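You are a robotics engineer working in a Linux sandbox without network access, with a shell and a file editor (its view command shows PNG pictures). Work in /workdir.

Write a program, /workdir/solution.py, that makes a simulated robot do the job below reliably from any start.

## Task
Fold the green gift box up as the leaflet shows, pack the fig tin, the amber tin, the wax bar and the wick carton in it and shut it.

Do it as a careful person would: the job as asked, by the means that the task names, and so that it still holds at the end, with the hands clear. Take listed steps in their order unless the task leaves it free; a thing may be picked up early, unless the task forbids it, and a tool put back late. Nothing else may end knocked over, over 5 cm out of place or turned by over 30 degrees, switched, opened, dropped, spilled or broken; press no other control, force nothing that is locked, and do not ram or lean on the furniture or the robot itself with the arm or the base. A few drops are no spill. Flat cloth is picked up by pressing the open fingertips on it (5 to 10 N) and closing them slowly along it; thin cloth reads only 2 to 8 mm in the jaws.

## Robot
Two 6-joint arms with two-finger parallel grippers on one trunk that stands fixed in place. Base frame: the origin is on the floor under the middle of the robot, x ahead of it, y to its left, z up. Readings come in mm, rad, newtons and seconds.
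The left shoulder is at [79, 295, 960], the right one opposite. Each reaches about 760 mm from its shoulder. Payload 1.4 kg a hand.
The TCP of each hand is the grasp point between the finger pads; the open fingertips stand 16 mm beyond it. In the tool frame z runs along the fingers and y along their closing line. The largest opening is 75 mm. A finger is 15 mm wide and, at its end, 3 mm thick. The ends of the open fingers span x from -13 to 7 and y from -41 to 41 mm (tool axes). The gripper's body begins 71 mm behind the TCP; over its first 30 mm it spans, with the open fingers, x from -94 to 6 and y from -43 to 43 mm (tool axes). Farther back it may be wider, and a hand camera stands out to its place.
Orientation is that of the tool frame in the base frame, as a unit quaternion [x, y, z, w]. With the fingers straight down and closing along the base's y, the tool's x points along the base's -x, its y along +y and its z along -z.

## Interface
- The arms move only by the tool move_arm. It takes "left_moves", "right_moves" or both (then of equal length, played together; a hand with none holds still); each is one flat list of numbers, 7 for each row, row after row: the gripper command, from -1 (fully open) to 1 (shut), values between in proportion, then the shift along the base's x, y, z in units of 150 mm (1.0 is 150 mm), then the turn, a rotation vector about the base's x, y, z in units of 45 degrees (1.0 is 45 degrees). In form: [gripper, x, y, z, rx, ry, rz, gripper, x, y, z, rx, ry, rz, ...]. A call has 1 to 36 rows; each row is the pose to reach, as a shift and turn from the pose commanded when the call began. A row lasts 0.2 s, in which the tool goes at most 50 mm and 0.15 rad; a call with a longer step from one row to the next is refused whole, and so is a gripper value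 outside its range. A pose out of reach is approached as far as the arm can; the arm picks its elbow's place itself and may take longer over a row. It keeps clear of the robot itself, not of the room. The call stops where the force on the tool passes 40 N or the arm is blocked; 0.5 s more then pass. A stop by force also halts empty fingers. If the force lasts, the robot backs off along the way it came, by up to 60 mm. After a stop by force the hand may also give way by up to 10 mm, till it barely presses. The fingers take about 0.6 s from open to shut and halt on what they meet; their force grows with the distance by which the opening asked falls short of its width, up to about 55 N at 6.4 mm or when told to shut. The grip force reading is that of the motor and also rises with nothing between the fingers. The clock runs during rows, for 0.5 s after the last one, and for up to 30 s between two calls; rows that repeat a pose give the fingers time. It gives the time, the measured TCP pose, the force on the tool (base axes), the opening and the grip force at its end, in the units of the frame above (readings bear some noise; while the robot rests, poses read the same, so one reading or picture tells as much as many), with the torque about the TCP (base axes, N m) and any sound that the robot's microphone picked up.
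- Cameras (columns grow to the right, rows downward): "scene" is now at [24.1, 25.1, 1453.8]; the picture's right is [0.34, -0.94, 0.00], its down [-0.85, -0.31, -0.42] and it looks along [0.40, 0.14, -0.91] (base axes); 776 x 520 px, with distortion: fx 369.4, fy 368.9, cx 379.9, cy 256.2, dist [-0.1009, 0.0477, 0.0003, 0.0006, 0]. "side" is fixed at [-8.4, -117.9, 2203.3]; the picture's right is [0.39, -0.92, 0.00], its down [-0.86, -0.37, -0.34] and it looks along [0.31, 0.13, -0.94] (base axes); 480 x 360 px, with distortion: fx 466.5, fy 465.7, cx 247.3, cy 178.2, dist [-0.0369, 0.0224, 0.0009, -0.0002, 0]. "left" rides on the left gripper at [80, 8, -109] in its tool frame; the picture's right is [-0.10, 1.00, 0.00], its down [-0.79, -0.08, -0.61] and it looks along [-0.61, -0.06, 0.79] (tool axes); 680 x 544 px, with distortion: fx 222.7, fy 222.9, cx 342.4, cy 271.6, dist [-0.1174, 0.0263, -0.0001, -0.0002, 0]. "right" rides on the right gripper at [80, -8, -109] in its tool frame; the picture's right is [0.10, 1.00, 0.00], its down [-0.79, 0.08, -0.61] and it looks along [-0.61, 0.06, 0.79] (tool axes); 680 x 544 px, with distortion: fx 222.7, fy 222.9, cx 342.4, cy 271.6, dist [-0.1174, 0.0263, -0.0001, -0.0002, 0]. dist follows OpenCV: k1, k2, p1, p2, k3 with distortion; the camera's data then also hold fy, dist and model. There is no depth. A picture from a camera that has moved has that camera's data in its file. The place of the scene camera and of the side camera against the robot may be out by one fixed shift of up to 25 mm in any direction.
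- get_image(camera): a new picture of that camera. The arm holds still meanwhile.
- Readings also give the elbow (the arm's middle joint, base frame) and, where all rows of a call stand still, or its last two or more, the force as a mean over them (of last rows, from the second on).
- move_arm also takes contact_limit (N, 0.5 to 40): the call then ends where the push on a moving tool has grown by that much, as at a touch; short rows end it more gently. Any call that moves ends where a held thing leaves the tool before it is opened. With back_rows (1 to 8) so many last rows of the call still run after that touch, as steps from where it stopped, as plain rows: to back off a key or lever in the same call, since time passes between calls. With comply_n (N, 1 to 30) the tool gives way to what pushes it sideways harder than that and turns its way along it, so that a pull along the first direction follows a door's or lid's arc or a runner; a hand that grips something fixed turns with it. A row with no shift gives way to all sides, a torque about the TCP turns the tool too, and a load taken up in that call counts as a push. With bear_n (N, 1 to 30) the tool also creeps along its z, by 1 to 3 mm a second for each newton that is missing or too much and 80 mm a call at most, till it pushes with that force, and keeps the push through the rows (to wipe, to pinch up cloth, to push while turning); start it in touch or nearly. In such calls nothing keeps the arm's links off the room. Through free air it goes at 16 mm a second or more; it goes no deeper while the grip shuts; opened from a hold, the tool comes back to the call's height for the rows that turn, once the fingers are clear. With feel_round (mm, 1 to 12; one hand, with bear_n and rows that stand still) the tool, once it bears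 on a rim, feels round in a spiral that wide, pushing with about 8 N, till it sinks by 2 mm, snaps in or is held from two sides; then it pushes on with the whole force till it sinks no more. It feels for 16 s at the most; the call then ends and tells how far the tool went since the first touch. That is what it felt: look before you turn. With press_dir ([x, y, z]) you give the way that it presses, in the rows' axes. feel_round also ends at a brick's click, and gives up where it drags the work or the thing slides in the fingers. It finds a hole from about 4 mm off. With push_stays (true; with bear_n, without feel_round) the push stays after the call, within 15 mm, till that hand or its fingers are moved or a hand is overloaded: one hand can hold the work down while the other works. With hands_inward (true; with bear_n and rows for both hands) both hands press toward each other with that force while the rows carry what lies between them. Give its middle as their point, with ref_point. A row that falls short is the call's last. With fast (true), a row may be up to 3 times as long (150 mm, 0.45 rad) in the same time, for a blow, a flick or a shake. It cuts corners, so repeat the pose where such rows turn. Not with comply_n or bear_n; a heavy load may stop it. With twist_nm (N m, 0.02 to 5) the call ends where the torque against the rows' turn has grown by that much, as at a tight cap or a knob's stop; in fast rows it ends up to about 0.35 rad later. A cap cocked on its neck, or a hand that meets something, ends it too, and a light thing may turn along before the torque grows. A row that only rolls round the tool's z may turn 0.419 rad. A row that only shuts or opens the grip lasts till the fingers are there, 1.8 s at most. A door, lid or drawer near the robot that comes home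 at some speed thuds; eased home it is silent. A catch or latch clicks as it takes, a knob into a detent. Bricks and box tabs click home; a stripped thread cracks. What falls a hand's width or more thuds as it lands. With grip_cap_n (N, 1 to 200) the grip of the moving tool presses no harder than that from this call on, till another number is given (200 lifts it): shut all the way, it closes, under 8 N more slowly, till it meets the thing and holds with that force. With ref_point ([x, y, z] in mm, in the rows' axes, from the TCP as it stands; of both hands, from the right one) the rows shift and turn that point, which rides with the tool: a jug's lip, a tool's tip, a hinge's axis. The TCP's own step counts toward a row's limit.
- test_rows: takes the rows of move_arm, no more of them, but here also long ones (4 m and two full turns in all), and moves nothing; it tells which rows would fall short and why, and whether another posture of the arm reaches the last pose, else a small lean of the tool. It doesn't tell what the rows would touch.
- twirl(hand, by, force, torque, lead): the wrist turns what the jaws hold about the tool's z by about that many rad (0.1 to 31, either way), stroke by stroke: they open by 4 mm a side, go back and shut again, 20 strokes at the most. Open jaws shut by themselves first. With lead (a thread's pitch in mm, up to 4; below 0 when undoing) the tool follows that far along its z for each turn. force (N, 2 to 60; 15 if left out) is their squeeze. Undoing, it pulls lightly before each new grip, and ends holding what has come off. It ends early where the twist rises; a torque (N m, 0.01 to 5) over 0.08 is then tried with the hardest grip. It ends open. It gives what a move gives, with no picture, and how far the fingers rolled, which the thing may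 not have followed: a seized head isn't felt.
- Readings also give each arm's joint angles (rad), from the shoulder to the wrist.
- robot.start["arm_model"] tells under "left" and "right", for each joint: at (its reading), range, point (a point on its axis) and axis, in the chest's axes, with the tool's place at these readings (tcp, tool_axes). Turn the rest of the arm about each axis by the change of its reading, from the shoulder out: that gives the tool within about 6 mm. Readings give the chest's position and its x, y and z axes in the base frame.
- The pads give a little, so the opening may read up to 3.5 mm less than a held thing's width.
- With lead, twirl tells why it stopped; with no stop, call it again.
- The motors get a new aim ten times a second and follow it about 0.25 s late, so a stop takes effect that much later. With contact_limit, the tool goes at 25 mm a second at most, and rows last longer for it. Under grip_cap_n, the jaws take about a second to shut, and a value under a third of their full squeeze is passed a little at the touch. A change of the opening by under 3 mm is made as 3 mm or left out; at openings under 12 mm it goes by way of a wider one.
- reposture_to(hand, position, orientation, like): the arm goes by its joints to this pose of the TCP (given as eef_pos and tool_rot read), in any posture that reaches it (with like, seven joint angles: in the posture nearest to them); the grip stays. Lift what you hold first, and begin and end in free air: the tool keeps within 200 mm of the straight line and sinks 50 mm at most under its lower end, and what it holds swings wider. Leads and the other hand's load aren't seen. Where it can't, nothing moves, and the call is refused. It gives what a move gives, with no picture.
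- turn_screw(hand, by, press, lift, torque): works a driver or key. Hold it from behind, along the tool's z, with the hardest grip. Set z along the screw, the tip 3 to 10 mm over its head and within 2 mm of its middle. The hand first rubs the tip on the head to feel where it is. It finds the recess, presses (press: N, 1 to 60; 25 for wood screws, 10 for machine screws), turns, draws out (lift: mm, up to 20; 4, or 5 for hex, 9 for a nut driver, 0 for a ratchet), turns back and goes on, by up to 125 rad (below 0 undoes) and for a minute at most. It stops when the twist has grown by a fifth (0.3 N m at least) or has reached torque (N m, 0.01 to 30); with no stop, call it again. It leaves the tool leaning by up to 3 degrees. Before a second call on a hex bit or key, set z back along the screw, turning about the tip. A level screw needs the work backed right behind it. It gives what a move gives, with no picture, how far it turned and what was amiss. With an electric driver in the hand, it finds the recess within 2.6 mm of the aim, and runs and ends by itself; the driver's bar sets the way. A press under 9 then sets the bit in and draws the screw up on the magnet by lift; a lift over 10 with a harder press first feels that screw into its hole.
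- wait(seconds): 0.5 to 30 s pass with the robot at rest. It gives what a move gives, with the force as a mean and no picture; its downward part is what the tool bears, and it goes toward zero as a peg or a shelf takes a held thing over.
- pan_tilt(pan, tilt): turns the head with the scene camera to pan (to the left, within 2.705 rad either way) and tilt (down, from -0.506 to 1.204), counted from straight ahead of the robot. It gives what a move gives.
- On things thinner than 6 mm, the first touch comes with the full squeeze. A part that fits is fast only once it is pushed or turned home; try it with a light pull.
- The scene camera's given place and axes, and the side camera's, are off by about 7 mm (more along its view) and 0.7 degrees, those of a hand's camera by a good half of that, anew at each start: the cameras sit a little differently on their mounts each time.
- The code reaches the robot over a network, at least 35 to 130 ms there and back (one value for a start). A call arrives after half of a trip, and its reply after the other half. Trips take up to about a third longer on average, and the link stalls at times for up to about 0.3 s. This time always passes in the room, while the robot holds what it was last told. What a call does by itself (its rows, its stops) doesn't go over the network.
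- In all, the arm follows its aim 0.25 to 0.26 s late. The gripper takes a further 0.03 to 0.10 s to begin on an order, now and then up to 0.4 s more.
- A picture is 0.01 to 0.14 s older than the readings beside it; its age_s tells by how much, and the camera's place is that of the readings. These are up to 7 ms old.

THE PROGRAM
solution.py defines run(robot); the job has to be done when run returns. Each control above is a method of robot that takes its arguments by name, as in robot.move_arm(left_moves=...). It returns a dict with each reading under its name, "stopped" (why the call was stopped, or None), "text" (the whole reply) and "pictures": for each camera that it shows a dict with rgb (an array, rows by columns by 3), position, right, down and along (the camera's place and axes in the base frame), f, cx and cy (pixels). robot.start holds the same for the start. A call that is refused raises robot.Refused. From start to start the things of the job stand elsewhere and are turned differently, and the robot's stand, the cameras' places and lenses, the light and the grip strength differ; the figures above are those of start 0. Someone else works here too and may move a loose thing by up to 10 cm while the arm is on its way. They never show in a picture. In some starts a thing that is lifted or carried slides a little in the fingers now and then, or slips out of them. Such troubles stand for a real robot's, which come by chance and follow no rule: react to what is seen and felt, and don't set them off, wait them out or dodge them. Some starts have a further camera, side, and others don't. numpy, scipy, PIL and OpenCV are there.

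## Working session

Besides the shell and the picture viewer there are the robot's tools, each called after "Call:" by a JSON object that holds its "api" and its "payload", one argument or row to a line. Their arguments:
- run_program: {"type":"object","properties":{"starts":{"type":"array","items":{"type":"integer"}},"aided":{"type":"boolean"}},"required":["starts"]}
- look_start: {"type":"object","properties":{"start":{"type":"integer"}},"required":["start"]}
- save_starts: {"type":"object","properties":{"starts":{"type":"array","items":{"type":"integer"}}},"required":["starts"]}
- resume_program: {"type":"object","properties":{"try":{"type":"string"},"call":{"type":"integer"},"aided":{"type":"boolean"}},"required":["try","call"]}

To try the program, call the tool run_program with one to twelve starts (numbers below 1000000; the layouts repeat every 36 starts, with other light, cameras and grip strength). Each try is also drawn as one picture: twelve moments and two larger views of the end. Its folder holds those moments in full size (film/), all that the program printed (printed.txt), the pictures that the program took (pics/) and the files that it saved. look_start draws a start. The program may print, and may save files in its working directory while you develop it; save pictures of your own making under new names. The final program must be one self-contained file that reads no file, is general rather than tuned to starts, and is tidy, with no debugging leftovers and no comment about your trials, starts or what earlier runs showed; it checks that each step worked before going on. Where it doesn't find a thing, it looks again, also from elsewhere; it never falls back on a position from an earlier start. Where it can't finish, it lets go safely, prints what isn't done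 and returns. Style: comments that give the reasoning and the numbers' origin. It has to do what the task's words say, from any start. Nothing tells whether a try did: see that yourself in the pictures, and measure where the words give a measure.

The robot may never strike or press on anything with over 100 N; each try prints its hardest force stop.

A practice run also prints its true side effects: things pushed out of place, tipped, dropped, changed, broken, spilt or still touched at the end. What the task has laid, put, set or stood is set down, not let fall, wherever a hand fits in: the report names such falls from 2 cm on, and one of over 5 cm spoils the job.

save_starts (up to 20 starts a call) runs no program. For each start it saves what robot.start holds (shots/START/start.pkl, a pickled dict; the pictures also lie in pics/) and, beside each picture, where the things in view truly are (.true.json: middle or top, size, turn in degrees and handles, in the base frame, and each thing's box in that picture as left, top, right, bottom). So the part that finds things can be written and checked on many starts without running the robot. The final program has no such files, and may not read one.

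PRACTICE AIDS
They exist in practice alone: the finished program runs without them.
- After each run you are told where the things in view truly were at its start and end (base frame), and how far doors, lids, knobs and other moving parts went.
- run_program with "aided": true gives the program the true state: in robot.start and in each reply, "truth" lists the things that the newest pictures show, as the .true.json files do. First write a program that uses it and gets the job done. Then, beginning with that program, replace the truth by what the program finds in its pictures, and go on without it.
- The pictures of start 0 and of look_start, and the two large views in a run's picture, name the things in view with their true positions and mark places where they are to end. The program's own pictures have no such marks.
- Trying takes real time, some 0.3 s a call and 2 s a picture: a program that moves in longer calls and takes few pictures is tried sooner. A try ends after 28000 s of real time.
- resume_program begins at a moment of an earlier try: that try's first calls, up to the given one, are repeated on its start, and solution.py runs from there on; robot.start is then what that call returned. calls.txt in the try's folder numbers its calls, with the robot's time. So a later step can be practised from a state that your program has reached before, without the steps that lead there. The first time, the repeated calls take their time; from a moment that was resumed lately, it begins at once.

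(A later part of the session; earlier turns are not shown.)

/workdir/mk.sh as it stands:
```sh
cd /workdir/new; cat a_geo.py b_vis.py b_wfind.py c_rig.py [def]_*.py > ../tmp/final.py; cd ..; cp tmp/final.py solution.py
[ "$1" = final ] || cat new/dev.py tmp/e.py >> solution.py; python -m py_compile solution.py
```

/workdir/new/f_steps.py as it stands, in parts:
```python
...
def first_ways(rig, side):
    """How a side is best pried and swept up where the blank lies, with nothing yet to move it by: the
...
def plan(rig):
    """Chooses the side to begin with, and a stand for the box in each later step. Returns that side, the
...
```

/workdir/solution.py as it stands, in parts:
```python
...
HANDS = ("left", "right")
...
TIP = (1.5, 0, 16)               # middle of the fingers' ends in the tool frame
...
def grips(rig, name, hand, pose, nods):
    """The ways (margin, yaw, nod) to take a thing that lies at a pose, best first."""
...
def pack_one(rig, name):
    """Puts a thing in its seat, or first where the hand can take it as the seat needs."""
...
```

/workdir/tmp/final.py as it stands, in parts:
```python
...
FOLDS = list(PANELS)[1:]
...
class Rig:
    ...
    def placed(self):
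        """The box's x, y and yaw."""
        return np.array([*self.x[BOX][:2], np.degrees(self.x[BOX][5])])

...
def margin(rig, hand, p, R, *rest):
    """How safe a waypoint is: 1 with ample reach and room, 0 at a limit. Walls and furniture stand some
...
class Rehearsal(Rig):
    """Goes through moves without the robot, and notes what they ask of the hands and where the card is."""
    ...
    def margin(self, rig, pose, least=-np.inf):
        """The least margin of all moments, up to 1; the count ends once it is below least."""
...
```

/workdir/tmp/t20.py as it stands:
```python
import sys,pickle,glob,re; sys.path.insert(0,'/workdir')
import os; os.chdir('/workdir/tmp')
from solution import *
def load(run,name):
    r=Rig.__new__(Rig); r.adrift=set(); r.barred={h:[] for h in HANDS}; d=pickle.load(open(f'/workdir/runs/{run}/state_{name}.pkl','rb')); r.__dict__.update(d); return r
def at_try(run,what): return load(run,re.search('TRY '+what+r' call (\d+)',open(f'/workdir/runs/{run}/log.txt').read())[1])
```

```bash
cd /workdir && cat new/c_rig.py new/e_plan.py
```

```text
# ---------------------------------------------------------------- the robot

# Measured on the arms: how far each joint trails its command (rad), and its stiffness (N m/rad).
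FRICTION = np.array([0.005, 0.012, 0.008, 0.007, 0.006, 0.007])
STIFFNESS = np.array([80, 80, 80, 20, 20, 10.0])

# One Kalman filter holds all that the readings do not tell: each arm's fixed joint errors, a
# smaller part of them that only holds near the posture of the last look, the scene camera's error
# (mm, rad) and the box's pose (mm, rad).
FIXED = {"left": slice(0, 6), "right": slice(6, 12)}
LOCAL = {"left": slice(12, 18), "right": slice(18, 24)}
SCENE, BOX = slice(24, 30), slice(30, 36)
FIXED_SD = np.radians([1, 1, 1, 2.5, 2.5, 2.5])
LOCAL_SD = np.radians([0.15, 0.15, 0.2, 0.3, 0.3, 0.3])
SCENE_SD = np.repeat([15, np.radians(1)], 3)
VIEW_SD = np.repeat([0.4, np.radians(0.15)], 3)


def slid(shift, turn):
    """The filter's added doubt once the box may have slid by about so many mm and degrees."""
    return np.diag(np.r_[np.zeros(BOX.start), shift, shift, 0, 0, 0, np.radians(turn)] ** 2)


def between(a, b, f):
    """The pose that lies the fraction f of the way from a to b, with whatever numbers follow it."""
    return (a[0] + f * (b[0] - a[0]), turned(f * turn_of(b[1] @ a[1].T)) @ a[1],
            *(u + f * (v - u) for u, v in zip(a[2:], b[2:])))


class Blocked(Exception):
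    """A move that ended early, or a look that does not show what it should: the step has to begin anew."""


class Rig:
    """Moves the hands to true poses, given in the box's frame, and keeps track of the box."""

    def __init__(self, robot):
        self.robot = robot
        self.x = np.zeros(36)
        self.P = np.diag(np.r_[FIXED_SD, FIXED_SD, LOCAL_SD, LOCAL_SD, SCENE_SD, np.zeros(6)] ** 2)
        # The folds' angles, and by how much those that are free may change between two looks.
        self.folds, self.play = dict.fromkeys(FOLDS, 0.0), {}
        # Hands that are out of the way, hands whose command is in doubt, and postures that the robot would not take.
        self.parked, self.adrift, self.barred = set(), set(), {hand: [] for hand in HANDS}
        self.clamped, self.locked, self.goods, self.heard = False, False, {}, ""
        self.table = self.leaflet = self.stand = self.load = self.first = self.stands = self.zones = None
        self.read(robot.start)
        self.looked_at = dict(self.q)
        # For each hand: the pose last commanded, the true waypoint meant by it, the joints' lead, its camera's mount.
        self.sent, self.aim, self.slack, self.mount = {}, {}, {}, {}
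        for hand in HANDS:
            self.settle(hand, 75)

    def call(self, control, **arguments):
        try:
            self.read(getattr(self.robot, control)(**arguments))
        except self.robot.Refused as why:
            raise Blocked(str(why))

    def read(self, reply):
        self.reply = reply
        self.heard += str(reply.get("heard", ""))
        self.q = {hand: np.delete(np.array(reply[hand + "_joint angles"]), 2) for hand in HANDS}

    def reading(self, hand):
        return np.array(self.reply[hand + "_eef_pos"]), Rotation.from_quat(self.reply[hand + "_tool_rot"]).as_matrix()

    def opening(self, hand):
        return self.reply[hand + "_grip_width"]

    def settle(self, hand, width):
        """Takes the hand's measured pose as the commanded one, as the robot does after a stop."""
        self.sent[hand] = self.reading(hand)
        self.aim[hand] = (*self.pose(hand), width, np.zeros(6))
        self.slack[hand] = np.zeros(6)
        self.adrift.discard(hand)

    # ---- what is known

    def nearness(self, hand, q):
        return np.exp(-np.sum((q - self.looked_at[hand]) ** 2) / 1.5)

    def error(self, hand, q, x):
        return x[FIXED[hand]] + self.nearness(hand, q) * x[LOCAL[hand]]

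    def pose(self, hand, x=None):
        """The true pose of a TCP in the base frame."""
        return forward(hand, self.q[hand] + self.error(hand, self.q[hand], self.x if x is None else x))

    def box(self, x=None):
        b = (self.x if x is None else x)[BOX]
        return turned([b[3], b[4], 0]) @ turned(b[5] * Z), b[:3] + TABLE * Z

    def where(self, hand, point=TIP):
        """A point of the tool in the box's frame."""
        (p, R), (B, origin) = self.pose(hand), self.box()
        return (p + R @ point - origin) @ B

    def placed(self):
        """The box's x, y and yaw."""
        return np.array([*self.x[BOX][:2], np.degrees(self.x[BOX][5])])

    def place(self, pose):
        self.x[BOX][[0, 1, 5]] = *pose[:2], np.radians(pose[2])

    def at_stand(self, shift, turn):
        off = self.placed() - self.stand
        return np.hypot(*off[:2]) < shift and abs(off[2]) < turn

    def rims(self):
        """Points some 12 mm apart on all rims of the card, in the base frame."""
        B, origin = self.box()
        return rim_points(frames(self.folds), RIM_POINT[::3], RIM_PANEL[::3]) @ B.T + origin

    def ceiling(self):
        """A height over the table at which fingertips pass over all of the card."""
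        return max(75, self.rims()[:, 2].max() - TABLE + 25)

    def unsure(self, shift, turn):
        self.P = self.P + slid(shift, turn)

    def camera(self, name, view, x=None):
        """The true axes and place of a camera in the base frame."""
        x = self.x if x is None else x
        if name == "scene":
            return turned(x[SCENE][3:]) @ view.given[0], view.given[1] + x[SCENE][:3]
        (p, R), (Rm, tm) = self.pose(name, x), self.mount[name]
        return R @ Rm, p + R @ tm

    def picture(self, name):
        view = View(self.robot.get_image(camera=name)["pictures"][name])
        view.given = view.R, view.t
        if name in HANDS:
            # The hand and its load hide a part of the picture.
            view.R, view.t = self.mount[name]
            for solid in (RACKS, *((FINGER + self.opening(name) / 2 * Y) * (1, side, 1) for side in (-1, 1))):
                view.cover(solid)
            if self.load and self.load[1] == name:
                view.cover(in_hand(self.load[0], self.load[3], 1.15))
        return view

    def over_table(self, name, view=None):
        """A view with its true pose, counted so that the table top is at its nominal height."""
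        view = view or self.picture(name)
        view.R, t = self.camera(name, view)
        view.t = t - self.x[BOX][2] * Z
        return view

    def look(self, name, loose=None, guesses=({},), view=None):
        """Measures the box in a picture, with the folds that have play or are given as loose (by their
        standard deviation). Each guess is a set of angles to start from. Returns the fit."""
        view, loose = view or self.picture(name), {**self.play, **(loose or {})}
        errors = {hand: self.error(hand, self.q[hand], self.x) for hand in HANDS}
        if name in HANDS:
            keep, part = self.nearness(name, self.q[name]), LOCAL[name]
            self.x[part] *= keep
            self.P[part] *= keep
            self.P[:, part] *= keep
            self.P[part, part] += np.diag((1 - keep ** 2) * LOCAL_SD ** 2)
            self.looked_at[name] = self.q[name]

        def relative(x):
            (R, t), (B, origin) = self.camera(name, view, x), self.box(x)
            return B.T @ R, (t - origin) @ B

        def change(x):
            R, t = relative(x)
            return np.r_[t - t0, turn_of(R @ R0.T)]

        view.R, view.t = R0, t0 = relative(self.x)
        H = np.stack([change(self.x + 1e-4 * e) / 1e-4 for e in np.eye(len(self.x))], 1)

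        def search(P, loose, seeds):
            doubt = H @ P @ H.T + np.diag(VIEW_SD ** 2)
            return P, doubt, best_fit(fit_blank(view, doubt, {**self.folds, **guess}, loose, seed) for guess in guesses for seed in seeds)

        found = search(self.P, loose, [0])
        if found[2] is None:
            return None
        # A right fit finds 70 to 100 % of the rims that are in the open, a wrong one mostly under 60 %.
        # Where few are found, the box may have slid, and is searched farther round.
        if found[2].fits.mean() < 0.75:
            wider = search(self.P + slid(10, 4), {fold: max(sd, 6) for fold, sd in loose.items()}, range(2 + 16 // len(guesses)))
            if wider[2] and wider[2].fits.mean() > max(found[2].fits.mean(), 0.55) + 0.08:
                found = wider
        if found[2].fits.mean() < 0.58:
            raise Blocked("the box is not as expected")
        self.P, doubt, fit = found
        correction, left_over, folds, _ = fit
        gain = self.P @ H.T @ np.linalg.inv(doubt)
        x0 = self.x
        for _ in range(3):
            self.x = self.x + gain @ (correction - change(self.x) + H @ (self.x - x0)) - (self.x - x0)
        self.P = self.P - gain @ (doubt - left_over) @ gain.T
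        self.P = (self.P + self.P.T) / 2
        self.folds = folds
        # The hands have not moved, so their aims shift with what is now known of the arms.
        for hand, (p, R, *rest) in self.aim.items():
            q = inverse(hand, p, R) + self.error(hand, self.q[hand], self.x) - errors[hand]
            self.aim[hand] = (*forward(hand, q), *rest)
        return fit

    # ---- moving

    def at(self, place, attitude, width=None, point=TIP, push=(0, 0, 0)):
        """A waypoint: a point of the tool at a place in the box's frame, pushing there with a force."""
        B, origin = self.box()
        R, force = B @ attitude @ DOWN, B @ push
        return origin + B @ place - R @ point, R, width, np.r_[force, np.cross(R @ point, force) / 1000]

    def within_reach(self, hand, waypoint):
        """A waypoint in free air, shifted toward the shoulder or away from it if the arm needs that."""
        p, R, *rest = waypoint
        inward = (SHOULDER * (1, -SIDE[hand], 1) - p) * (1, 1, 0)
        for shift in (0, 15, -15, 30, -30, 50, -50, 80, -80, 120, 160):
            place = p + shift * inward / np.linalg.norm(inward)
            q = self.joints(hand, place, R)
            if leeway(q) > 0.03 and room(hand, q) > 0:
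                return place, R, *rest
        return waypoint

    def sample(self, ways, step, turn):
        """Cuts the hands' ways into rows that keep in time with each other."""
        rows, last = {hand: [] for hand in ways}, {hand: self.aim[hand] for hand in ways}
        for k in range(max(map(len, ways.values()))):
            legs, n = {}, 1
            for hand, way in ways.items():
                a, (p, R, width, wrench) = last[hand], way[min(k, len(way) - 1)]
                last[hand] = b = p, R, a[2] if width is None else width, wrench
                r, qa, qb = turn_of(R @ a[1].T), inverse(hand, *a[:2]), inverse(hand, p, R)
                # A wide roll goes the way round that the wrist can take, which may be the longer one.
                roll = 0 if qa is None or qb is None else abs(qb[5] - qa[5])
                legs[hand] = a, b, (qa, qb) if roll > 1.5 else None
                n = max(n, np.linalg.norm(p - a[0]) / step,
                        max(np.linalg.norm(r), roll * (roll > 1.5)) / turn + np.linalg.norm((wrench - a[3])[:3]) / 8)
            for hand, (a, b, q) in legs.items():
                for f in np.linspace(0, 1, int(np.ceil(n - 1e-6)) + 1)[1:]:
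                    p, R, *rest = between(a, b, f)
                    rows[hand].append((p, forward(hand, q[0] + f * (q[1] - q[0]))[1] if q else R, *rest))
        return rows

    def joints(self, hand, p, R, width=None, wrench=np.zeros(6)):
        """The joint angles to ask for so that the soft arm gets to a waypoint and pushes as that says;
        None where it is too short."""
        q = inverse(hand, p, R)
        if q is None:
            return None
        if wrench.any():
            _, _, points, axes = chain(hand, q)
            q = q + (np.cross(axes, (p - points) / 1000) @ wrench[:3] + axes @ wrench[3:]) / STIFFNESS
        return q - self.error(hand, q, self.x)

    def commands(self, hand, rows):
        """The poses and grips to command for rows; each joint is led by what it trails its command by."""
        joints, out = [self.joints(hand, *row) for row in (self.aim[hand], *rows)], []
        if any(q is None for q in joints):
            raise Blocked(f"the {hand} arm is too short")
        for before, q, row in zip(joints, joints[1:], rows):
            self.slack[hand] = np.clip(self.slack[hand] + 3 * (q - before), -FRICTION, FRICTION)
            out.append((*forward(hand, q + self.slack[hand]), 1 - row[2] / 37.5))
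        return out

    def move(self, ways, step=35, turn=0.12, rest=1, carrying=False, **options):
        """Leads each hand through its waypoints, by at most step mm and turn rad a row."""
        self.parked -= set(ways)
        aims = {hand: r + r[-1:] * rest for hand, r in self.sample(ways, step, turn).items()}
        commands = {hand: self.commands(hand, r) for hand, r in aims.items()}
        done, count = 0, len(next(iter(aims.values())))
        while done < count:
            rows, last = [], {hand: (*self.sent[hand], commands[hand][done][2]) for hand in aims}
            for k in range(done, count):
                now = {hand: c[k] for hand, c in commands.items()}
                # The robot takes 50 mm and 0.15 rad a row at the most, and 36 rows a call.
                n = 1 + int(max(max(np.linalg.norm(now[hand][0] - last[hand][0]) / 49,
                                    np.linalg.norm(turn_of(now[hand][1] @ last[hand][1].T)) / 0.147) for hand in aims))
                if len(rows) + n > 36:
                    break
                rows += [(k, {hand: between(last[hand], now[hand], (i + 1) / n) for hand in aims}) for i in range(n)]
                last = now
            self.call("move_arm", **options, **{hand + "_moves": [
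                float(v) for p, R, grip in (row[hand] for _, row in rows)
                for v in (np.clip(grip, -1, 1), *(p - self.sent[hand][0]) / 150, *turn_of(R @ self.sent[hand][1].T) / (np.pi / 4))]
                for hand in aims})
            options.pop("grip_cap_n", None)
            stop = self.reply["stopped"]
            short = re.search(r"(left|right) hand out of reach.*?\(row (\d+): ([^;]*); short by ([\d.]+) mm and ([\d.]+)", self.reply["text"])
            if short and not stop:
                self.fall_short(short[1], rows[:int(short[2])], aims, float(short[4]), float(short[5]), "other arm" not in short[3])
                raise Blocked(f"the {short[1]} hand falls short: {short[3]}")
            row = re.search(r"in row (\d+)", stop or "")
            k = rows[min(int(row[1]), len(rows)) - 1 if row else -1][0]
            for hand in aims:
                self.aim[hand], self.sent[hand] = aims[hand][k], last[hand][:2]
            if not stop:
                done = k + 1
            elif carrying or "left the tool" not in stop:
                for hand in HANDS:
                    self.settle(hand, self.aim[hand][2])
                raise Blocked(stop)
            else:
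                # Card that gives way between the fingers is also reported as a thing that has left them.
                # Any stop takes the push off both hands, so the other one gets its command anew.
                for hand in HANDS:
                    aims.setdefault(hand, [self.aim[hand]] * count)
                    commands.setdefault(hand, [(*self.sent[hand], 1 - self.aim[hand][2] / 37.5)] * count)
                    self.sent[hand] = self.reading(hand)
                done = max(k, done + 1) if done < count - 1 else done

    def fall_short(self, hand, rows, aims, mm, rad, for_good):
        """Notes a call that ended with a hand so far short of the last of these rows. Its command is then
        known only roughly, till it next parks."""
        k, asked = rows[-1]
        before = rows[-2][1][hand] if len(rows) > 1 else self.sent[hand]
        step = max(np.linalg.norm(asked[hand][0] - before[0]), 1), max(np.linalg.norm(turn_of(asked[hand][1] @ before[1].T)), 0.01)
        for name in aims:
            self.aim[name], self.sent[name] = aims[name][k], asked[name][:2]
        self.sent[hand] = (between(self.sent[hand], before, min(1, mm / step[0]))[0], between(self.sent[hand], before, min(1, rad / step[1]))[1])
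        self.adrift.add(hand)
        if for_good:
            self.barred[hand].append(self.joints(hand, *self.aim[hand]))

    def drive(self, hand, way, most, **options):
        """Leads a hand through waypoints against a load. Their push is only a first guess: after each
        one it is scaled by what makes up for the soft arm's lag, to so many N at the most."""
        scale = 1
        for p, R, width, wrench in way:
            force = np.linalg.norm(wrench[:3])
            scale = min(scale, most / force)
            self.move({hand: [(p, R, width, scale * wrench)]}, **options)
            (at, axes), along = self.pose(hand), wrench[:3] / force
            lag = (p + R @ TIP - at - axes @ TIP) @ along
            _, _, points, axes = chain(hand, self.q[hand])
            give = ((np.cross(axes, at - points) @ along) ** 2 / STIFFNESS).sum() / 1000
            scale = max(0, scale + 0.8 * lag / give / force)

    def jump(self, hand, waypoint):
        """Goes through free air by the joints; this also makes the commanded pose exactly known."""
        p, R = forward(hand, self.joints(hand, *waypoint[:2]))
        self.call("reposture_to", hand=hand, position=p.tolist(), orientation=Rotation.from_matrix(R).as_quat().tolist())
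        self.settle(hand, self.aim[hand][2])
        self.sent[hand], self.aim[hand] = (p, R), (*waypoint[:2], *self.aim[hand][2:])
        self.parked.discard(hand)

    def park(self, hand):
        """Takes a hand up and aside, leaning away from the box so that the scene camera sees all of it."""
        if hand not in self.parked:
            rest = np.array([360, SIDE[hand] * 230, TABLE + self.ceiling() + 55]), rx(-20 * SIDE[hand]) @ DOWN
            self.move({hand: [*Hand(self, hand).rise(), (*rest, None, np.zeros(6))]})
            if hand in self.adrift:
                self.jump(hand, rest)
            self.parked.add(hand)

    def stand_back(self):
        """Takes both arms out of the scene camera's view of the table."""
        for hand in HANDS:
            if self.pose(hand)[0][2] < 940:
                self.park(hand)
            self.jump(hand, (np.array([260, SIDE[hand] * 370, 1000]), DOWN))
            self.parked.add(hand)


# ---------------------------------------------------------------- planning

APART = 105                      # the robot keeps the arms' middle lines about so far from each other


def inside_table(rig, points):
    """How far points lie inside the table's edges."""
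    return np.minimum(points[..., :2] - rig.table, rig.table + TABLE_SIZE - points[..., :2]).min(-1)


def off_leaflet(rig, points):
    """How far points stay off the leaflet and the space behind it."""
    x, y, z = ((points - (*rig.leaflet[:2], TABLE)) @ rz(rig.leaflet[2])).T
    c, s = SHEET[1, 2], SHEET[1, 0]
    return np.max([z * s - x * c, -y, y - SHEET_SIZE[0], z - SHEET_SIZE[1] * c], 0).min()


def margin(rig, hand, p, R, *rest):
    """How safe a waypoint is: 1 with ample reach and room, 0 at a limit. Walls and furniture stand some
    100 mm beyond the table's ends and right behind it."""
    q = rig.joints(hand, p, R, *rest)
    if q is None or any(np.abs(q - barred).max() < 0.15 for barred in rig.barred[hand]):
        return -60
    points = np.vstack([p + HULL @ R.T, p])
    x, y, z = (points - (*rig.table, TABLE)).T
    return min(leeway(q) / 0.15, room(hand, q) / 10, z[:-1].min() / 10, off_leaflet(rig, points) / 25,
               (TABLE_SIZE[0] - x.max()) / 20, (y.min() + 100) / 20, (TABLE_SIZE[1] + 100 - y.max()) / 20)


class Rehearsal(Rig):
    """Goes through moves without the robot, and notes what they ask of the hands and where the card is."""

    def __init__(self, pose, folds, moves, *how):
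        self.x, self.P, self.stand = np.zeros(36), np.zeros((36, 36)), np.array(pose, float)
        self.folds, self.play, self.parked = {**dict.fromkeys(FOLDS, 0), **folds}, {}, set(HANDS)
        self.aim, self.clamped, self.heard = {}, False, ""
        self.moments, self.card, self.pressed = [], [], [self.stand * (1, 1, 0)]
        self.place(pose)
        self.card.append(self.rims())
        moves(self, *how)

    def pose(self, hand, x=None):
        return self.aim[hand][:2]

    def look(self, *_):
        self.card.append(self.rims())

    def within_reach(self, hand, waypoint):
        return waypoint

    def park(self, hand):
        self.parked.add(hand)

    def move(self, ways, **_):
        self.parked -= set(ways)
        for hand, way in ways.items():
            for waypoint in way:
                self.aim[hand] = p, R, _, wrench = waypoint
                self.pressed += [p + R @ TIP] * int(wrench[2] < -5.5)
                self.moments.append([(name, *self.aim[name]) for name in (hand, OTHER[hand]) if name not in self.parked])

    def drive(self, hand, way, most, **_):
        self.move({hand: way})

    def opening(self, hand):
        return 0

    def unsure(self, *_):
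        pass

    def shift(self, pose):
        """The turn and shift that take the rehearsal to another pose of the box."""
        B = rz(pose[2] - self.stand[2])
        return B, (*pose[:2], 0) - B @ (*self.stand[:2], 0)

    def margin(self, rig, pose, least=-np.inf):
        """The least margin of all moments, up to 1; the count ends once it is below least."""
        B, t = self.shift(pose)
        # The card has to stay off the leaflet, and lie on the table wherever it is pressed down.
        worst = min(1, off_leaflet(rig, np.vstack(self.card) @ B.T + t) / 20, inside_table(rig, self.pressed @ B.T + t).min() / 8)
        for moment in self.moments:
            ways = [(hand, B @ p + t, B @ R, width, np.r_[B @ wrench[:3], B @ wrench[3:]]) for hand, p, R, width, wrench in moment]
            worst = min(worst, margin(rig, *ways[0]))
            if len(ways) == 2 and worst > -9:
                worst = min(worst, (cdist(*(bones(way[0], rig.joints(*way)) for way in ways)).min() - APART) / 20)
            if worst < least:
                break
        return worst

    def footprint(self, pose):
        """Points of the table that the card covers or that the hands pass lower over than a tin is high."""
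        points = np.vstack([*self.card, *(np.vstack([p + HULL @ R.T, p + R @ TIP]) for (_, p, R, *_), *_ in self.moments)])
        B, t = self.shift(pose)
        return (points[points[:, 2] < TABLE + 34] @ B.T + t)[:, :2]


def choose_stand(rig, rehearsals, wish, toll=0.0):
    """The pose of the box at which rehearsed moves have the best margin, less a price for its distance
    from a wish and a toll for leaving that at all."""
    poses = np.array(list(product(range(300, 471, 10), range(-140, 141, 20), wish[2] + np.arange(-24, 25, 6))))
    prices = np.linalg.norm((poses - wish) / (300, 300, 40), axis=1) + toll * (poses != wish).any(1)
    best = -np.inf, wish
    for price, pose in zip(np.sort(prices), poses[prices.argsort()]):
        worst = 1
        for rehearsal in rehearsals:
            if worst - price > best[0]:
                worst = min(worst, rehearsal.margin(rig, pose, best[0] + price))
        best = max(best, (worst - price, pose), key=lambda option: option[0])
    return best[1]


def swept(folds, start, end):
    """Points of the table that the card covers on its way from one pose to another."""
    points = rim_points(frames(folds), RIM_POINT[::5], RIM_PANEL[::5])
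    points = np.vstack([points[points[:, 2] < 34], (0, 0, 0), (175, 0, 0) if not folds.get("back wall") else (0, 0, 0)])
    return np.vstack([(points @ rz(yaw).T)[:, :2] + (x, y) for x, y, yaw in np.linspace(start, end, 16)])
```

```bash
cd /workdir && sh mk.sh && cat > tmp/t47.py <<'E'
from t20 import *
import time
for run in sys.argv[1:]:
    r=load(run,'survey'); t0=time.time()
    first,stands,zones=plan(r); t1=time.time()
    ears={fold:90 for fold in FOLDS if 'side' in fold or 'ear' in fold}
    st=stands['front wall']; m=Rehearsal(st,ears,front_moves).margin(r,st)
    print(run,'%.0fs'%(t1-t0),r.table,r.placed(),first,'front',st,'%.2f'%m,'%.2f'%first_ways(r,first)[0],flush=True)
E
cd tmp; (python t47.py 115_start24 115_start26 115_start28 115_start30 115_start32 115_start34 > o1.txt 2>&1 &); python t47.py 115_start25 115_start27 115_start29 115_start31 115_start33 115_start35; sleep 5; cat o1.txt
```

```text
115_start25 1s [276 -440] [496 -55 -28] right front [380  20 -88] 1.00 0.87
115_start27 6s [236 -324] [429 54 -15] left front [380  60 -88] 1.00 1.00
115_start29 7s [196 -456] [398 -78 -17] right front [380  20 -88] 1.00 1.00
115_start31 10s [152 -296] [277 96 -4] left front [380 100 -88] 1.00 -0.15
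115_start33 10s [148 -288] [364 87 -10] left front [380 100 -88] 1.00 1.00
115_start35 4s [288 -356] [465 83 -31] left front [380  40 -88] 1.00 0.84
115_start24 1s [232 -396] [442 -6 -1] left front [380  20 -88] 1.00 0.87
115_start26 1s [236 -428] [364 -31 -11] left front [380  20 -88] 1.00 1.00
115_start28 1s [200 -400] [341 -5 3] left front [380  20 -88] 1.00 1.00
115_start30 3s [168 -344] [354 99 -13] left front [380  40 -88] 1.00 1.00
115_start32 9s [200 -308] [348 81 -18] left front [380  80 -88] 1.00 1.00
115_start34 10s [204 -496] [463 -109 -76] right front [380  20 -88] 1.00 0.77
```

```bash
cd /workdir/tmp && cat > t48.py <<'E'
from t20 import *
import solution as S, time
r=at_try('115_start33','pack the wick carton 0'); name='wick carton'; print(r.goods[name],r.placed(),r.table)
r.parked=set(HANDS)
def mv(ways,**k):
    for h,way in ways.items():
        r.parked-={h}
        for w in way:
            print(h,w[0]+w[1]@TIP,w[2],w[3][:3],'%.1f'%margin(r,h,*w)); r.aim[h]=(w[0],w[1],w[2] if w[2] is not None else r.aim[h][2],w[3])
r.move=mv
r.pose=lambda h,x=None: r.aim[h][:2]
S.sight=lambda *a: True
r.over_table=lambda *a: None
t=time.time(); pack_one(r,name); print(time.time()-t, r.goods[name], grips(r,name,'left',r.goods[name],[20])[:2])
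E
python t48.py
```

```text
[198 345 83] [309 80 -82] [148 -288]
left [198 345 859] 60 [0 0 0] 2.7
left [198 345 794] None [0 0 0] 2.5
left [198 345 779] 0 [0 0 0] 2.5
left [198 345 763] None [0 0 0] 1.2
left [198 345 757] None [0 0 0] 1.2
left [198 345 757] None [ 0  0 -4] 0.6
left [288 345 757] None [ 0  0 -4] 3.8
left [288 345 757] None [0 0 0] 3.8
left [288 345 794] None [0 0 0] 3.2
left [288 345 809] 60 [0 0 0] 2.9
0.2744181156158447 [288 345 83] [(np.float64(1.4587150563817661), np.float64(82.56988723646768), 20), (np.float64(0.7307577113312854), np.float64(262.5698872364677), 20)]
```

Call:
{"api": "run_program", "payload": {
  "starts": [3,4,5,33,30,21],
  "aided": true
}}

```text
start 3: the program ran to its end; ended at 819 s after 439 calls; force stops 0; side effects: none; picture: runs/120_start3/film.png
truly, at the start (base frame, mm): green gift box middle [465.0, -108.0, 741.0], turned -93.0 degrees; fig tin middle [721.0, -292.0, 749.0], turned -63.0 degrees; green gift box inside top [467.0, -108.0, 742.0], turned -93.0 degrees; amber tin middle [493.0, -373.0, 749.0], turned 46.0 degrees; wax bar middle [359.0, 144.0, 749.0], turned 155.0 degrees; wick carton middle [522.0, 118.0, 749.0], turned 65.0 degrees; slat thirty of the second blind middle [212.0, 555.0, 944.0], turned to 0.0 degrees (shut -45.0, open 35.0); slat twenty-nine of the second blind middle [212.0, 555.0, 989.0], turned to 0.0 degrees (shut -45.0, open 35.0); slat thirty-one of the second blind middle [212.0, 555.0, 899.0], turned to 0.0 degrees (shut -45.0, open 35.0); slat twenty-eight of the second blind middle [212.0, 555.0, 1035.0], turned to 0.0 degrees (shut -45.0, open 35.0); slat thirty-two of the second blind middle [212.0, 555.0, 854.0], turned to 0.0 degrees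 (shut -45.0, open 35.0); slat twenty-seven of the second blind middle [212.0, 555.0, 1080.0], turned to 0.0 degrees (shut -45.0, open 35.0); slat thirty-three of the second blind middle [212.0, 555.0, 809.0], turned to 0.0 degrees (shut -45.0, open 35.0); slat thirty-four of the second blind middle [212.0, 555.0, 763.0], turned to 0.0 degrees (shut -45.0, open 35.0); slat thirty-five of the second blind middle [212.0, 555.0, 718.0], turned to 0.0 degrees (shut -45.0, open 35.0); green gift box right front ear middle [367.0, -213.0, 741.0], turned to -0.0 degrees (shut 90.0, open 0.0)
truly, at the end (base frame, mm): green gift box middle [357.0, 24.0, 741.0], turned -177.0 degrees; fig tin middle [315.0, 48.0, 752.0], turned 12.0 degrees; green gift box inside top [357.0, 23.0, 742.0], turned -177.0 degrees; amber tin middle [318.0, -7.0, 752.0], turned 137.0 degrees; wax bar middle [407.0, 25.0, 751.0], turned -88.0 degrees; wick carton middle [362.0, 25.0, 751.0], turned -87.0 degrees; green gift box wall top middle [354.0, 87.0, 790.0], turned to 86.6 degrees (shut 90.0, open 0.0); green gift box front wall middle [354.0, 90.0, 766.0], turned to 89.4 degrees (shut 90.0, open 0.0); green gift box inner wall middle [354.0, 84.0, 766.0], turned to 92.5 degrees (shut 90.0, open 0.0); green gift box lid flap middle [355.0, 80.0, 765.0], turned to 85.0 degrees (shut 90.0, open 0.0); green gift box left front ear middle [411.0, 90.0, 766.0], turned to 89.6 degrees (shut 90.0, open 0.0); green gift box right front ear middle [298.0, 85.0, 765.0], turned to 89.6 degrees (shut 90.0, open 0.0); green gift box back wall middle [360.0, -42.0, 766.0], turned to 87.6 degrees (shut 90.0, open 0.0); green gift box right back ear middle [301.0, -41.0, 765.0], turned to 90.0 degrees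 (shut 90.0, open 0.0); green gift box left back ear middle [420.0, -36.0, 765.0], turned to 89.5 degrees (shut 90.0, open 0.0); green gift box lid middle [357.0, 18.0, 787.0], turned to 94.7 degrees (shut 90.0, open 0.0)
truly, parts that move: slat thirty of the second blind turns from -45 (shut) to 35 (open) degrees: 0 at the start, 0 to 0 on the way, 0 at the end; slat twenty-nine of the second blind turns from -45 (shut) to 35 (open) degrees: 0 at the start, 0 to 0 on the way, 0 at the end; slat thirty-one of the second blind turns from -45 (shut) to 35 (open) degrees: 0 at the start, 0 to 0 on the way, 0 at the end; slat twenty-eight of the second blind turns from -45 (shut) to 35 (open) degrees: 0 at the start, 0 to 0 on the way, 0 at the end; slat thirty-two of the second blind turns from -45 (shut) to 35 (open) degrees: 0 at the start, 0 to 0 on the way, 0 at the end; slat twenty-seven of the second blind turns from -45 (shut) to 35 (open) degrees: 0 at the start, 0 to 0 on the way, 0 at the end; slat thirty-three of the second blind turns from -45 (shut) to 35 (open) degrees: 0 at the start, 0 to 0 on the way, 0 at the end; slat thirty-four of the second blind turns from -45 (shut) to 35 (open) degrees: 0 at the start, 0 to 0 on the way, 0 at the end
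put the wick carton aside: the left arm is too short

start 4: the program ran to its end; ended at 721 s after 382 calls; force stops 0; side effects: none; picture: runs/120_start4/film.png
truly, at the start (base frame, mm): green gift box middle [315.0, -25.0, 741.0], turned -67.0 degrees; fig tin middle [580.0, -297.0, 749.0], turned -171.0 degrees; green gift box inside top [316.0, -25.0, 742.0], turned -67.0 degrees; amber tin middle [396.0, -219.0, 749.0], turned -125.0 degrees; wax bar middle [302.0, 232.0, 749.0], turned 153.0 degrees; wick carton middle [486.0, 304.0, 749.0], turned 164.0 degrees; green gift box left back ear middle [355.0, 111.0, 741.0], turned to 0.0 degrees (shut 90.0, open 0.0); green gift box left side middle [272.0, 77.0, 741.0], turned to 0.0 degrees (shut 90.0, open 0.0); green gift box left lid wing middle [441.0, 136.0, 741.0], turned to 0.0 degrees (shut 90.0, open 0.0); green gift box back wall middle [398.0, 9.0, 741.0], turned to -0.0 degrees (shut 90.0, open 0.0); green gift box left front ear middle [188.0, 41.0, 741.0], turned to -0.0 degrees (shut 90.0, open 0.0); green gift box lid middle [477.0, 42.0, 741.0], turned to -0.0 degrees (shut 90.0, open 0.0); green gift box front wall middle [232.0, -60.0, 741.0], turned to -0.0 degrees (shut 90.0, open 0.0); green gift box wall top middle [207.0, -70.0, 741.0], turned to -0.0 degrees (shut 90.0, open 0.0); green gift box inner wall middle [182.0, -80.0, 741.0], turned to -0.0 degrees (shut 90.0, open 0.0); green gift box right back ear middle [440.0, -93.0, 741.0], turned to 0.0 degrees (shut 90.0, open 0.0)
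truly, at the end (base frame, mm): green gift box middle [347.0, 19.0, 741.0], turned -178.0 degrees; fig tin middle [304.0, 41.0, 752.0], turned -78.0 degrees; green gift box inside top [347.0, 18.0, 742.0], turned -178.0 degrees; amber tin middle [307.0, -15.0, 752.0], turned -97.0 degrees; wax bar middle [396.0, 20.0, 751.0], turned 92.0 degrees; wick carton middle [353.0, 20.0, 751.0], turned 92.0 degrees; green gift box wall top middle [345.0, 82.0, 790.0], turned to 88.9 degrees (shut 90.0, open 0.0); green gift box front wall middle [345.0, 85.0, 766.0], turned to 89.4 degrees (shut 90.0, open 0.0); green gift box inner wall middle [345.0, 79.0, 766.0], turned to 90.2 degrees (shut 90.0, open 0.0); green gift box left front ear middle [402.0, 84.0, 766.0], turned to 89.6 degrees (shut 90.0, open 0.0); green gift box lid flap middle [345.0, 75.0, 765.0], turned to 85.3 degrees (shut 90.0, open 0.0); green gift box right front ear middle [288.0, 80.0, 765.0], turned to 89.6 degrees (shut 90.0, open 0.0); green gift box back wall middle [349.0, -48.0, 766.0], turned to 87.7 degrees (shut 90.0, open 0.0); green gift box right back ear middle [290.0, -46.0, 765.0], turned to 90.1 degrees (shut 90.0, open 0.0); green gift box left back ear middle [409.0, -41.0, 765.0], turned to 90.3 degrees (shut 90.0, open 0.0); green gift box lid middle [347.0, 13.0, 787.0], turned to 94.5 degrees (shut 90.0, open 0.0)
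truly, parts that move: green gift box left back ear turns from 90 (shut) to 0 (open) degrees: 0 at the start, -73.4 to 172 on the way, 90.3 at the end; green gift box left side turns from 90 (shut) to 0 (open) degrees: 0 at the start, 0 to 160.4 on the way, 89.6 at the end; green gift box left lid wing turns from 90 (shut) to 0 (open) degrees: 0 at the start, 0 to 172 on the way, 95.2 at the end; green gift box back wall turns from 90 (shut) to 0 (open) degrees: -0 at the start, -0.2 to 90.6 on the way, 87.7 at the end; green gift box left front ear turns from 90 (shut) to 0 (open) degrees: -0 at the start, -73.4 to 172 on the way, 89.6 at the end; green gift box lid turns from 90 (shut) to 0 (open) degrees: -0 at the start, -0.1 to 94.5 on the way, 94.5 at the end; green gift box front wall turns from 90 (shut) to 0 (open) degrees: -0 at the start, -0 to 90.6 on the way, 89.4 at the end; green gift box wall top turns from 90 (shut) to 0 (open) degrees: -0 at the start, -0 to 100.3 on the way, 88.9 at the end

start 5: the program ran to its end; ended at 738 s after 393 calls; force stops 0; side effects: none; picture: runs/120_start5/film.png
truly, at the start (base frame, mm): green gift box middle [393.0, 10.0, 741.0], turned -87.0 degrees; fig tin middle [394.0, -256.0, 749.0], turned -8.0 degrees; green gift box inside top [394.0, 10.0, 742.0], turned -87.0 degrees; amber tin middle [289.0, -238.0, 749.0], turned 72.0 degrees; wax bar middle [336.0, 375.0, 749.0], turned -24.0 degrees; wick carton middle [324.0, 214.0, 749.0], turned -25.0 degrees; green gift box left side middle [387.0, 120.0, 741.0], turned to -0.0 degrees (shut 90.0, open 0.0); green gift box left front ear middle [295.0, 115.0, 741.0], turned to -0.0 degrees (shut 90.0, open 0.0); green gift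 box right front ear middle [307.0, -106.0, 741.0], turned to -0.0 degrees (shut 90.0, open 0.0); green gift box left back ear middle [476.0, 125.0, 741.0], turned to 0.0 degrees (shut 90.0, open 0.0); green gift box wall top middle [276.0, 3.0, 741.0], turned to -0.0 degrees (shut 90.0, open 0.0); green gift box inner wall middle [249.0, 2.0, 741.0], turned to -0.0 degrees (shut 90.0, open 0.0); green gift box front wall middle [303.0, 5.0, 741.0], turned to -0.0 degrees (shut 90.0, open 0.0); green gift box right side middle [399.0, -101.0, 741.0], turned to -0.0 degrees (shut 90.0, open 0.0); green gift box back wall middle [483.0, 14.0, 741.0], turned to -0.0 degrees (shut 90.0, open 0.0); green gift box left lid wing middle [566.0, 120.0, 741.0], turned to 0.0 degrees (shut 90.0, open 0.0)
truly, at the end (base frame, mm): green gift box middle [354.0, 45.0, 741.0], turned -177.0 degrees; fig tin middle [310.0, 69.0, 752.0], turned -22.0 degrees; green gift box inside top [354.0, 43.0, 742.0], turned -177.0 degrees; amber tin middle [313.0, 8.0, 752.0], turned 49.0 degrees; wax bar middle [402.0, 48.0, 751.0], turned -87.0 degrees; wick carton middle [360.0, 44.0, 751.0], turned -87.0 degrees; green gift box wall top middle [350.0, 108.0, 790.0], turned to 87.9 degrees (shut 90.0, open 0.0); green gift box front wall middle [350.0, 110.0, 766.0], turned to 89.4 degrees (shut 90.0, open 0.0); green gift box inner wall middle [350.0, 104.0, 766.0], turned to 91.3 degrees (shut 90.0, open 0.0); green gift box left front ear middle [407.0, 111.0, 766.0], turned to 89.6 degrees (shut 90.0, open 0.0); green gift box lid flap middle [350.0, 100.0, 766.0], turned to 85.8 degrees (shut 90.0, open 0.0); green gift box right front ear middle [293.0, 104.0, 766.0], turned to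 89.6 degrees (shut 90.0, open 0.0); green gift box lid middle [354.0, 38.0, 788.0], turned to 93.9 degrees (shut 90.0, open 0.0); green gift box back wall middle [357.0, -22.0, 766.0], turned to 87.6 degrees (shut 90.0, open 0.0); green gift box left lid wing middle [434.0, 46.0, 770.0], turned to 95.4 degrees (shut 90.0, open 0.0); green gift box left side middle [440.0, 50.0, 766.0], turned to 89.5 degrees (shut 90.0, open 0.0)
truly, parts that move: green gift box left side turns from 90 (shut) to 0 (open) degrees: -0 at the start, -0 to 160.5 on the way, 89.5 at the end; green gift box left front ear turns from 90 (shut) to 0 (open) degrees: -0 at the start, -74 to 172 on the way, 89.6 at the end; green gift box right front ear turns from 90 (shut) to 0 (open) degrees: -0 at the start, -36.9 to 165.2 on the way, 89.6 at the end; green gift box left back ear turns from 90 (shut) to 0 (open) degrees: 0 at the start, -74 to 172 on the way, 89.5 at the end; green gift box wall top turns from 90 (shut) to 0 (open) degrees: -0 at the start, -0 to 101.1 on the way, 87.9 at the end; green gift box inner wall turns from 90 (shut) to 0 (open) degrees: -0 at the start, -0 to 107.4 on the way, 91.3 at the end; green gift box front wall turns from 90 (shut) to 0 (open) degrees: -0 at the start, -0 to 90.6 on the way, 89.4 at the end; green gift box right side turns from 90 (shut) to 0 (open) degrees: -0 at the start, -0 to 150.5 on the way, 89.6 at the end

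start 33: the program ran to its end; ended at 822 s after 435 calls; force stops 0; side effects: none; picture: runs/120_start33/film.png
truly, at the start (base frame, mm): green gift box middle [365.0, 79.0, 741.0], turned -102.0 degrees; fig tin middle [279.0, -136.0, 749.0], turned -155.0 degrees; green gift box inside top [366.0, 79.0, 742.0], turned -102.0 degrees; amber tin middle [416.0, -173.0, 749.0], turned -18.0 degrees; wax bar middle [393.0, 361.0, 749.0], turned -48.0 degrees; wick carton middle [209.0, 342.0, 749.0], turned -98.0 degrees; green gift box right front ear middle [252.0, -10.0, 741.0], turned to -0.0 degrees (shut 90.0, open 0.0); green gift box right side middle [342.0, -29.0, 741.0], turned to -0.0 degrees (shut 90.0, open 0.0); green gift box left front ear middle [298.0, 206.0, 741.0], turned to -0.0 degrees (shut 90.0, open 0.0); green gift box front wall middle [277.0, 97.0, 741.0], turned to -0.0 degrees (shut 90.0, open 0.0); green gift box wall top middle [250.0, 103.0, 741.0], turned to -0.0 degrees (shut 90.0, open 0.0); green gift box left side middle [388.0, 187.0, 741.0], turned to -0.0 degrees (shut 90.0, open 0.0); green gift box inner wall middle [224.0, 109.0, 741.0], turned to -0.0 degrees (shut 90.0, open 0.0); green gift box right back ear middle [430.0, -48.0, 741.0], turned to 0.0 degrees (shut 90.0, open 0.0); green gift box back wall middle [453.0, 60.0, 741.0], turned to -0.0 degrees (shut 90.0, open 0.0); green gift box left back ear middle [475.0, 168.0, 741.0], turned to 0.0 degrees (shut 90.0, open 0.0)
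truly, at the end (base frame, mm): green gift box middle [311.0, 109.0, 741.0], turned -174.0 degrees; fig tin middle [268.0, 131.0, 752.0], turned 167.0 degrees; green gift box inside top [312.0, 108.0, 742.0], turned -174.0 degrees; amber tin middle [272.0, 73.0, 752.0], turned 2.0 degrees; wax bar middle [362.0, 114.0, 751.0], turned -85.0 degrees; wick carton middle [318.0, 114.0, 751.0], turned 95.0 degrees; green gift box wall top middle [305.0, 172.0, 790.0], turned to 86.6 degrees (shut 90.0, open 0.0); green gift box left front ear middle [362.0, 177.0, 766.0], turned to 89.6 degrees (shut 90.0, open 0.0); green gift box front wall middle [305.0, 175.0, 766.0], turned to 89.4 degrees (shut 90.0, open 0.0); green gift box inner wall middle [306.0, 169.0, 766.0], turned to 92.6 degrees (shut 90.0, open 0.0); green gift box lid flap middle [306.0, 165.0, 765.0], turned to 85.2 degrees (shut 90.0, open 0.0); green gift box left lid wing middle [392.0, 113.0, 769.0], turned to 95.9 degrees (shut 90.0, open 0.0); green gift box left side middle [397.0, 118.0, 766.0], turned to 89.6 degrees (shut 90.0, open 0.0); green gift box lid middle [312.0, 103.0, 787.0], turned to 94.6 degrees (shut 90.0, open 0.0); green gift box right front ear middle [248.0, 166.0, 766.0], turned to 89.6 degrees (shut 90.0, open 0.0); green gift box left back ear middle [377.0, 53.0, 765.0], turned to 91.0 degrees (shut 90.0, open 0.0)
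truly, parts that move: green gift box right front ear turns from 90 (shut) to 0 (open) degrees: -0 at the start, -73.3 to 172 on the way, 89.6 at the end; green gift box right side turns from 90 (shut) to 0 (open) degrees: -0 at the start, -0 to 160.4 on the way, 89.6 at the end; green gift box left front ear turns from 90 (shut) to 0 (open) degrees: -0 at the start, -46.6 to 172 on the way, 89.6 at the end; green gift box front wall turns from 90 (shut) to 0 (open) degrees: -0 at the start, -0.1 to 90.6 on the way, 89.4 at the end; green gift box wall top turns from 90 (shut) to 0 (open) degrees: -0 at the start, -0 to 99.7 on the way, 86.6 at the end; green gift box left side turns from 90 (shut) to 0 (open) degrees: -0 at the start, -0 to 153.2 on the way, 89.6 at the end; green gift box inner wall turns from 90 (shut) to 0 (open) degrees: -0 at the start, -0 to 108.1 on the way, 92.6 at the end; green gift box right back ear turns from 90 (shut) to 0 (open) degrees: 0 at the start, -73.2 to 171.5 on the way, 91 at the end
put the amber tin aside: the amber tin is not where it was

start 30: the program ran to its end; ended at 747 s after 404 calls; force stops 0; side effects: none; picture: runs/120_start30/film.png
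truly, at the start (base frame, mm): green gift box middle [367.0, 93.0, 741.0], turned -104.0 degrees; fig tin middle [348.0, -173.0, 749.0], turned -103.0 degrees; green gift box inside top [368.0, 92.0, 742.0], turned -104.0 degrees; amber tin middle [411.0, -255.0, 749.0], turned -124.0 degrees; wax bar middle [328.0, 340.0, 749.0], turned -132.0 degrees; wick carton middle [509.0, 308.0, 749.0], turned 108.0 degrees; green gift box left side middle [394.0, 200.0, 741.0], turned to -0.0 degrees (shut 90.0, open 0.0); green gift box right front ear middle [251.0, 8.0, 741.0], turned to -0.0 degrees (shut 90.0, open 0.0); green gift box left front ear middle [305.0, 222.0, 741.0], turned to -0.0 degrees (shut 90.0, open 0.0); green gift box right side middle [340.0, -15.0, 741.0], turned to -0.0 degrees (shut 90.0, open 0.0); green gift box left back ear middle [480.0, 178.0, 741.0], turned to 0.0 degrees (shut 90.0, open 0.0); green gift box front wall middle [279.0, 115.0, 741.0], turned to -0.0 degrees (shut 90.0, open 0.0); green gift box right back ear middle [426.0, -36.0, 741.0], turned to 0.0 degrees (shut 90.0, open 0.0); green gift box wall top middle [253.0, 121.0, 741.0], turned to -0.0 degrees (shut 90.0, open 0.0); green gift box inner wall middle [227.0, 128.0, 741.0], turned to -0.0 degrees (shut 90.0, open 0.0); green gift box back wall middle [454.0, 71.0, 741.0], turned to -0.0 degrees (shut 90.0, open 0.0)
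truly, at the end (base frame, mm): green gift box middle [345.0, 34.0, 741.0], turned -168.0 degrees; fig tin middle [298.0, 48.0, 752.0], turned -170.0 degrees; green gift box inside top [346.0, 32.0, 742.0], turned -168.0 degrees; amber tin middle [310.0, -6.0, 752.0], turned -55.0 degrees; wax bar middle [392.0, 44.0, 751.0], turned 103.0 degrees; wick carton middle [350.0, 36.0, 751.0], turned 102.0 degrees; green gift box wall top middle [332.0, 95.0, 790.0], turned to 87.8 degrees (shut 90.0, open 0.0); green gift box left front ear middle [388.0, 107.0, 766.0], turned to 89.6 degrees (shut 90.0, open 0.0); green gift box front wall middle [331.0, 98.0, 766.0], turned to 89.4 degrees (shut 90.0, open 0.0); green gift box inner wall middle [333.0, 92.0, 766.0], turned to 91.3 degrees (shut 90.0, open 0.0); green gift box lid flap middle [334.0, 88.0, 768.0], turned to 86.5 degrees (shut 90.0, open 0.0); green gift box left lid wing middle [425.0, 47.0, 771.0], turned to 95.5 degrees (shut 90.0, open 0.0); green gift box left side middle [430.0, 52.0, 766.0], turned to 89.5 degrees (shut 90.0, open 0.0); green gift box lid middle [347.0, 27.0, 789.0], turned to 93.2 degrees (shut 90.0, open 0.0); green gift box back wall middle [359.0, -31.0, 766.0], turned to 87.6 degrees (shut 90.0, open 0.0); green gift box right back ear middle [300.0, -40.0, 766.0], turned to 89.8 degrees (shut 90.0, open 0.0)
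truly, parts that move: green gift box left side turns from 90 (shut) to 0 (open) degrees: -0 at the start, -0 to 151.3 on the way, 89.5 at the end; green gift box right front ear turns from 90 (shut) to 0 (open) degrees: -0 at the start, -71.2 to 172 on the way, 89.6 at the end; green gift box left front ear turns from 90 (shut) to 0 (open) degrees: -0 at the start, -39.5 to 169.2 on the way, 89.6 at the end; green gift box right side turns from 90 (shut) to 0 (open) degrees: -0 at the start, -0 to 160 on the way, 89.5 at the end; green gift box left back ear turns from 90 (shut) to 0 (open) degrees: 0 at the start, -39.4 to 171.1 on the way, 89.7 at the end; green gift box front wall turns from 90 (shut) to 0 (open) degrees: -0 at the start, -0 to 90.6 on the way, 89.4 at the end; green gift box right back ear turns from 90 (shut) to 0 (open) degrees: 0 at the start, -71.2 to 170.4 on the way, 89.8 at the end; green gift box wall top turns from 90 (shut) to 0 (open) degrees: -0 at the start, -0 to 99.6 on the way, 87.8 at the end

start 21: the program ran to its end; ended at 791 s after 408 calls; force stops 0; side effects: none; picture: runs/120_start21/film.png
truly, at the start (base frame, mm): green gift box middle [395.0, 60.0, 741.0], turned -103.0 degrees; fig tin middle [237.0, -218.0, 749.0], turned 19.0 degrees; green gift box inside top [397.0, 60.0, 743.0], turned -103.0 degrees; amber tin middle [343.0, -295.0, 749.0], turned 112.0 degrees; wax bar middle [300.0, 270.0, 749.0], turned 77.0 degrees; wick carton middle [402.0, 315.0, 749.0], turned -119.0 degrees; green gift box wall top middle [281.0, 87.0, 741.0], turned to 0.0 degrees (shut 90.0, open 0.0); green gift box front wall middle [308.0, 81.0, 741.0], turned to -0.0 degrees (shut 90.0, open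 0.0); green gift box inner wall middle [255.0, 93.0, 741.0], turned to 0.0 degrees (shut 90.0, open 0.0); green gift box left front ear middle [331.0, 189.0, 741.0], turned to -0.0 degrees (shut 90.0, open 0.0); green gift box right side middle [370.0, -47.0, 741.0], turned to -0.0 degrees (shut 90.0, open 0.0); green gift box right front ear middle [281.0, -26.0, 741.0], turned to 0.0 degrees (shut 90.0, open 0.0); green gift box left side middle [420.0, 168.0, 741.0], turned to -0.0 degrees (shut 90.0, open 0.0); green gift box right back ear middle [457.0, -67.0, 741.0], turned to 0.0 degrees (shut 90.0, open 0.0); green gift box back wall middle [483.0, 40.0, 741.0], turned to 0.0 degrees (shut 90.0, open 0.0); green gift box left back ear middle [507.0, 148.0, 741.0], turned to 0.0 degrees (shut 90.0, open 0.0)
truly, at the end (base frame, mm): green gift box middle [305.0, 40.0, 741.0], turned -172.0 degrees; fig tin middle [261.0, 58.0, 752.0], turned -118.0 degrees; green gift box inside top [305.0, 38.0, 742.0], turned -172.0 degrees; amber tin middle [270.0, 2.0, 752.0], turned -150.0 degrees; wax bar middle [352.0, 46.0, 751.0], turned -82.0 degrees; wick carton middle [309.0, 44.0, 751.0], turned 98.0 degrees; green gift box wall top middle [296.0, 102.0, 790.0], turned to 88.9 degrees (shut 90.0, open 0.0); green gift box left front ear middle [353.0, 110.0, 765.0], turned to 89.6 degrees (shut 90.0, open 0.0); green gift box front wall middle [296.0, 105.0, 766.0], turned to 89.4 degrees (shut 90.0, open 0.0); green gift box inner wall middle [297.0, 99.0, 766.0], turned to 90.3 degrees (shut 90.0, open 0.0); green gift box lid flap middle [297.0, 95.0, 765.0], turned to 85.2 degrees (shut 90.0, open 0.0); green gift box right front ear middle [240.0, 94.0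, 765.0], turned to 89.6 degrees (shut 90.0, open 0.0); green gift box left side middle [390.0, 51.0, 766.0], turned to 90.2 degrees (shut 90.0, open 0.0); green gift box left lid wing middle [386.0, 47.0, 769.0], turned to 94.4 degrees (shut 90.0, open 0.0); green gift box lid middle [306.0, 33.0, 787.0], turned to 94.5 degrees (shut 90.0, open 0.0); green gift box back wall middle [314.0, -26.0, 766.0], turned to 87.6 degrees (shut 90.0, open 0.0)
truly, parts that move: green gift box wall top turns from 90 (shut) to 0 (open) degrees: 0 at the start, 0 to 101 on the way, 88.9 at the end; green gift box front wall turns from 90 (shut) to 0 (open) degrees: -0 at the start, -0 to 90.6 on the way, 89.4 at the end; green gift box inner wall turns from 90 (shut) to 0 (open) degrees: 0 at the start, 0 to 108.1 on the way, 90.3 at the end; green gift box left front ear turns from 90 (shut) to 0 (open) degrees: -0 at the start, -76.4 to 172 on the way, 89.6 at the end; green gift box right side turns from 90 (shut) to 0 (open) degrees: -0 at the start, -0 to 160.6 on the way, 91.2 at the end; green gift box right front ear turns from 90 (shut) to 0 (open) degrees: 0 at the start, -74.2 to 172 on the way, 89.6 at the end; green gift box left side turns from 90 (shut) to 0 (open) degrees: -0 at the start, -0 to 161.3 on the way, 90.2 at the end; green gift box right back ear turns from 90 (shut) to 0 (open) degrees: 0 at the start, -74.2 to 169.1 on the way, 89.5 at the end
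```

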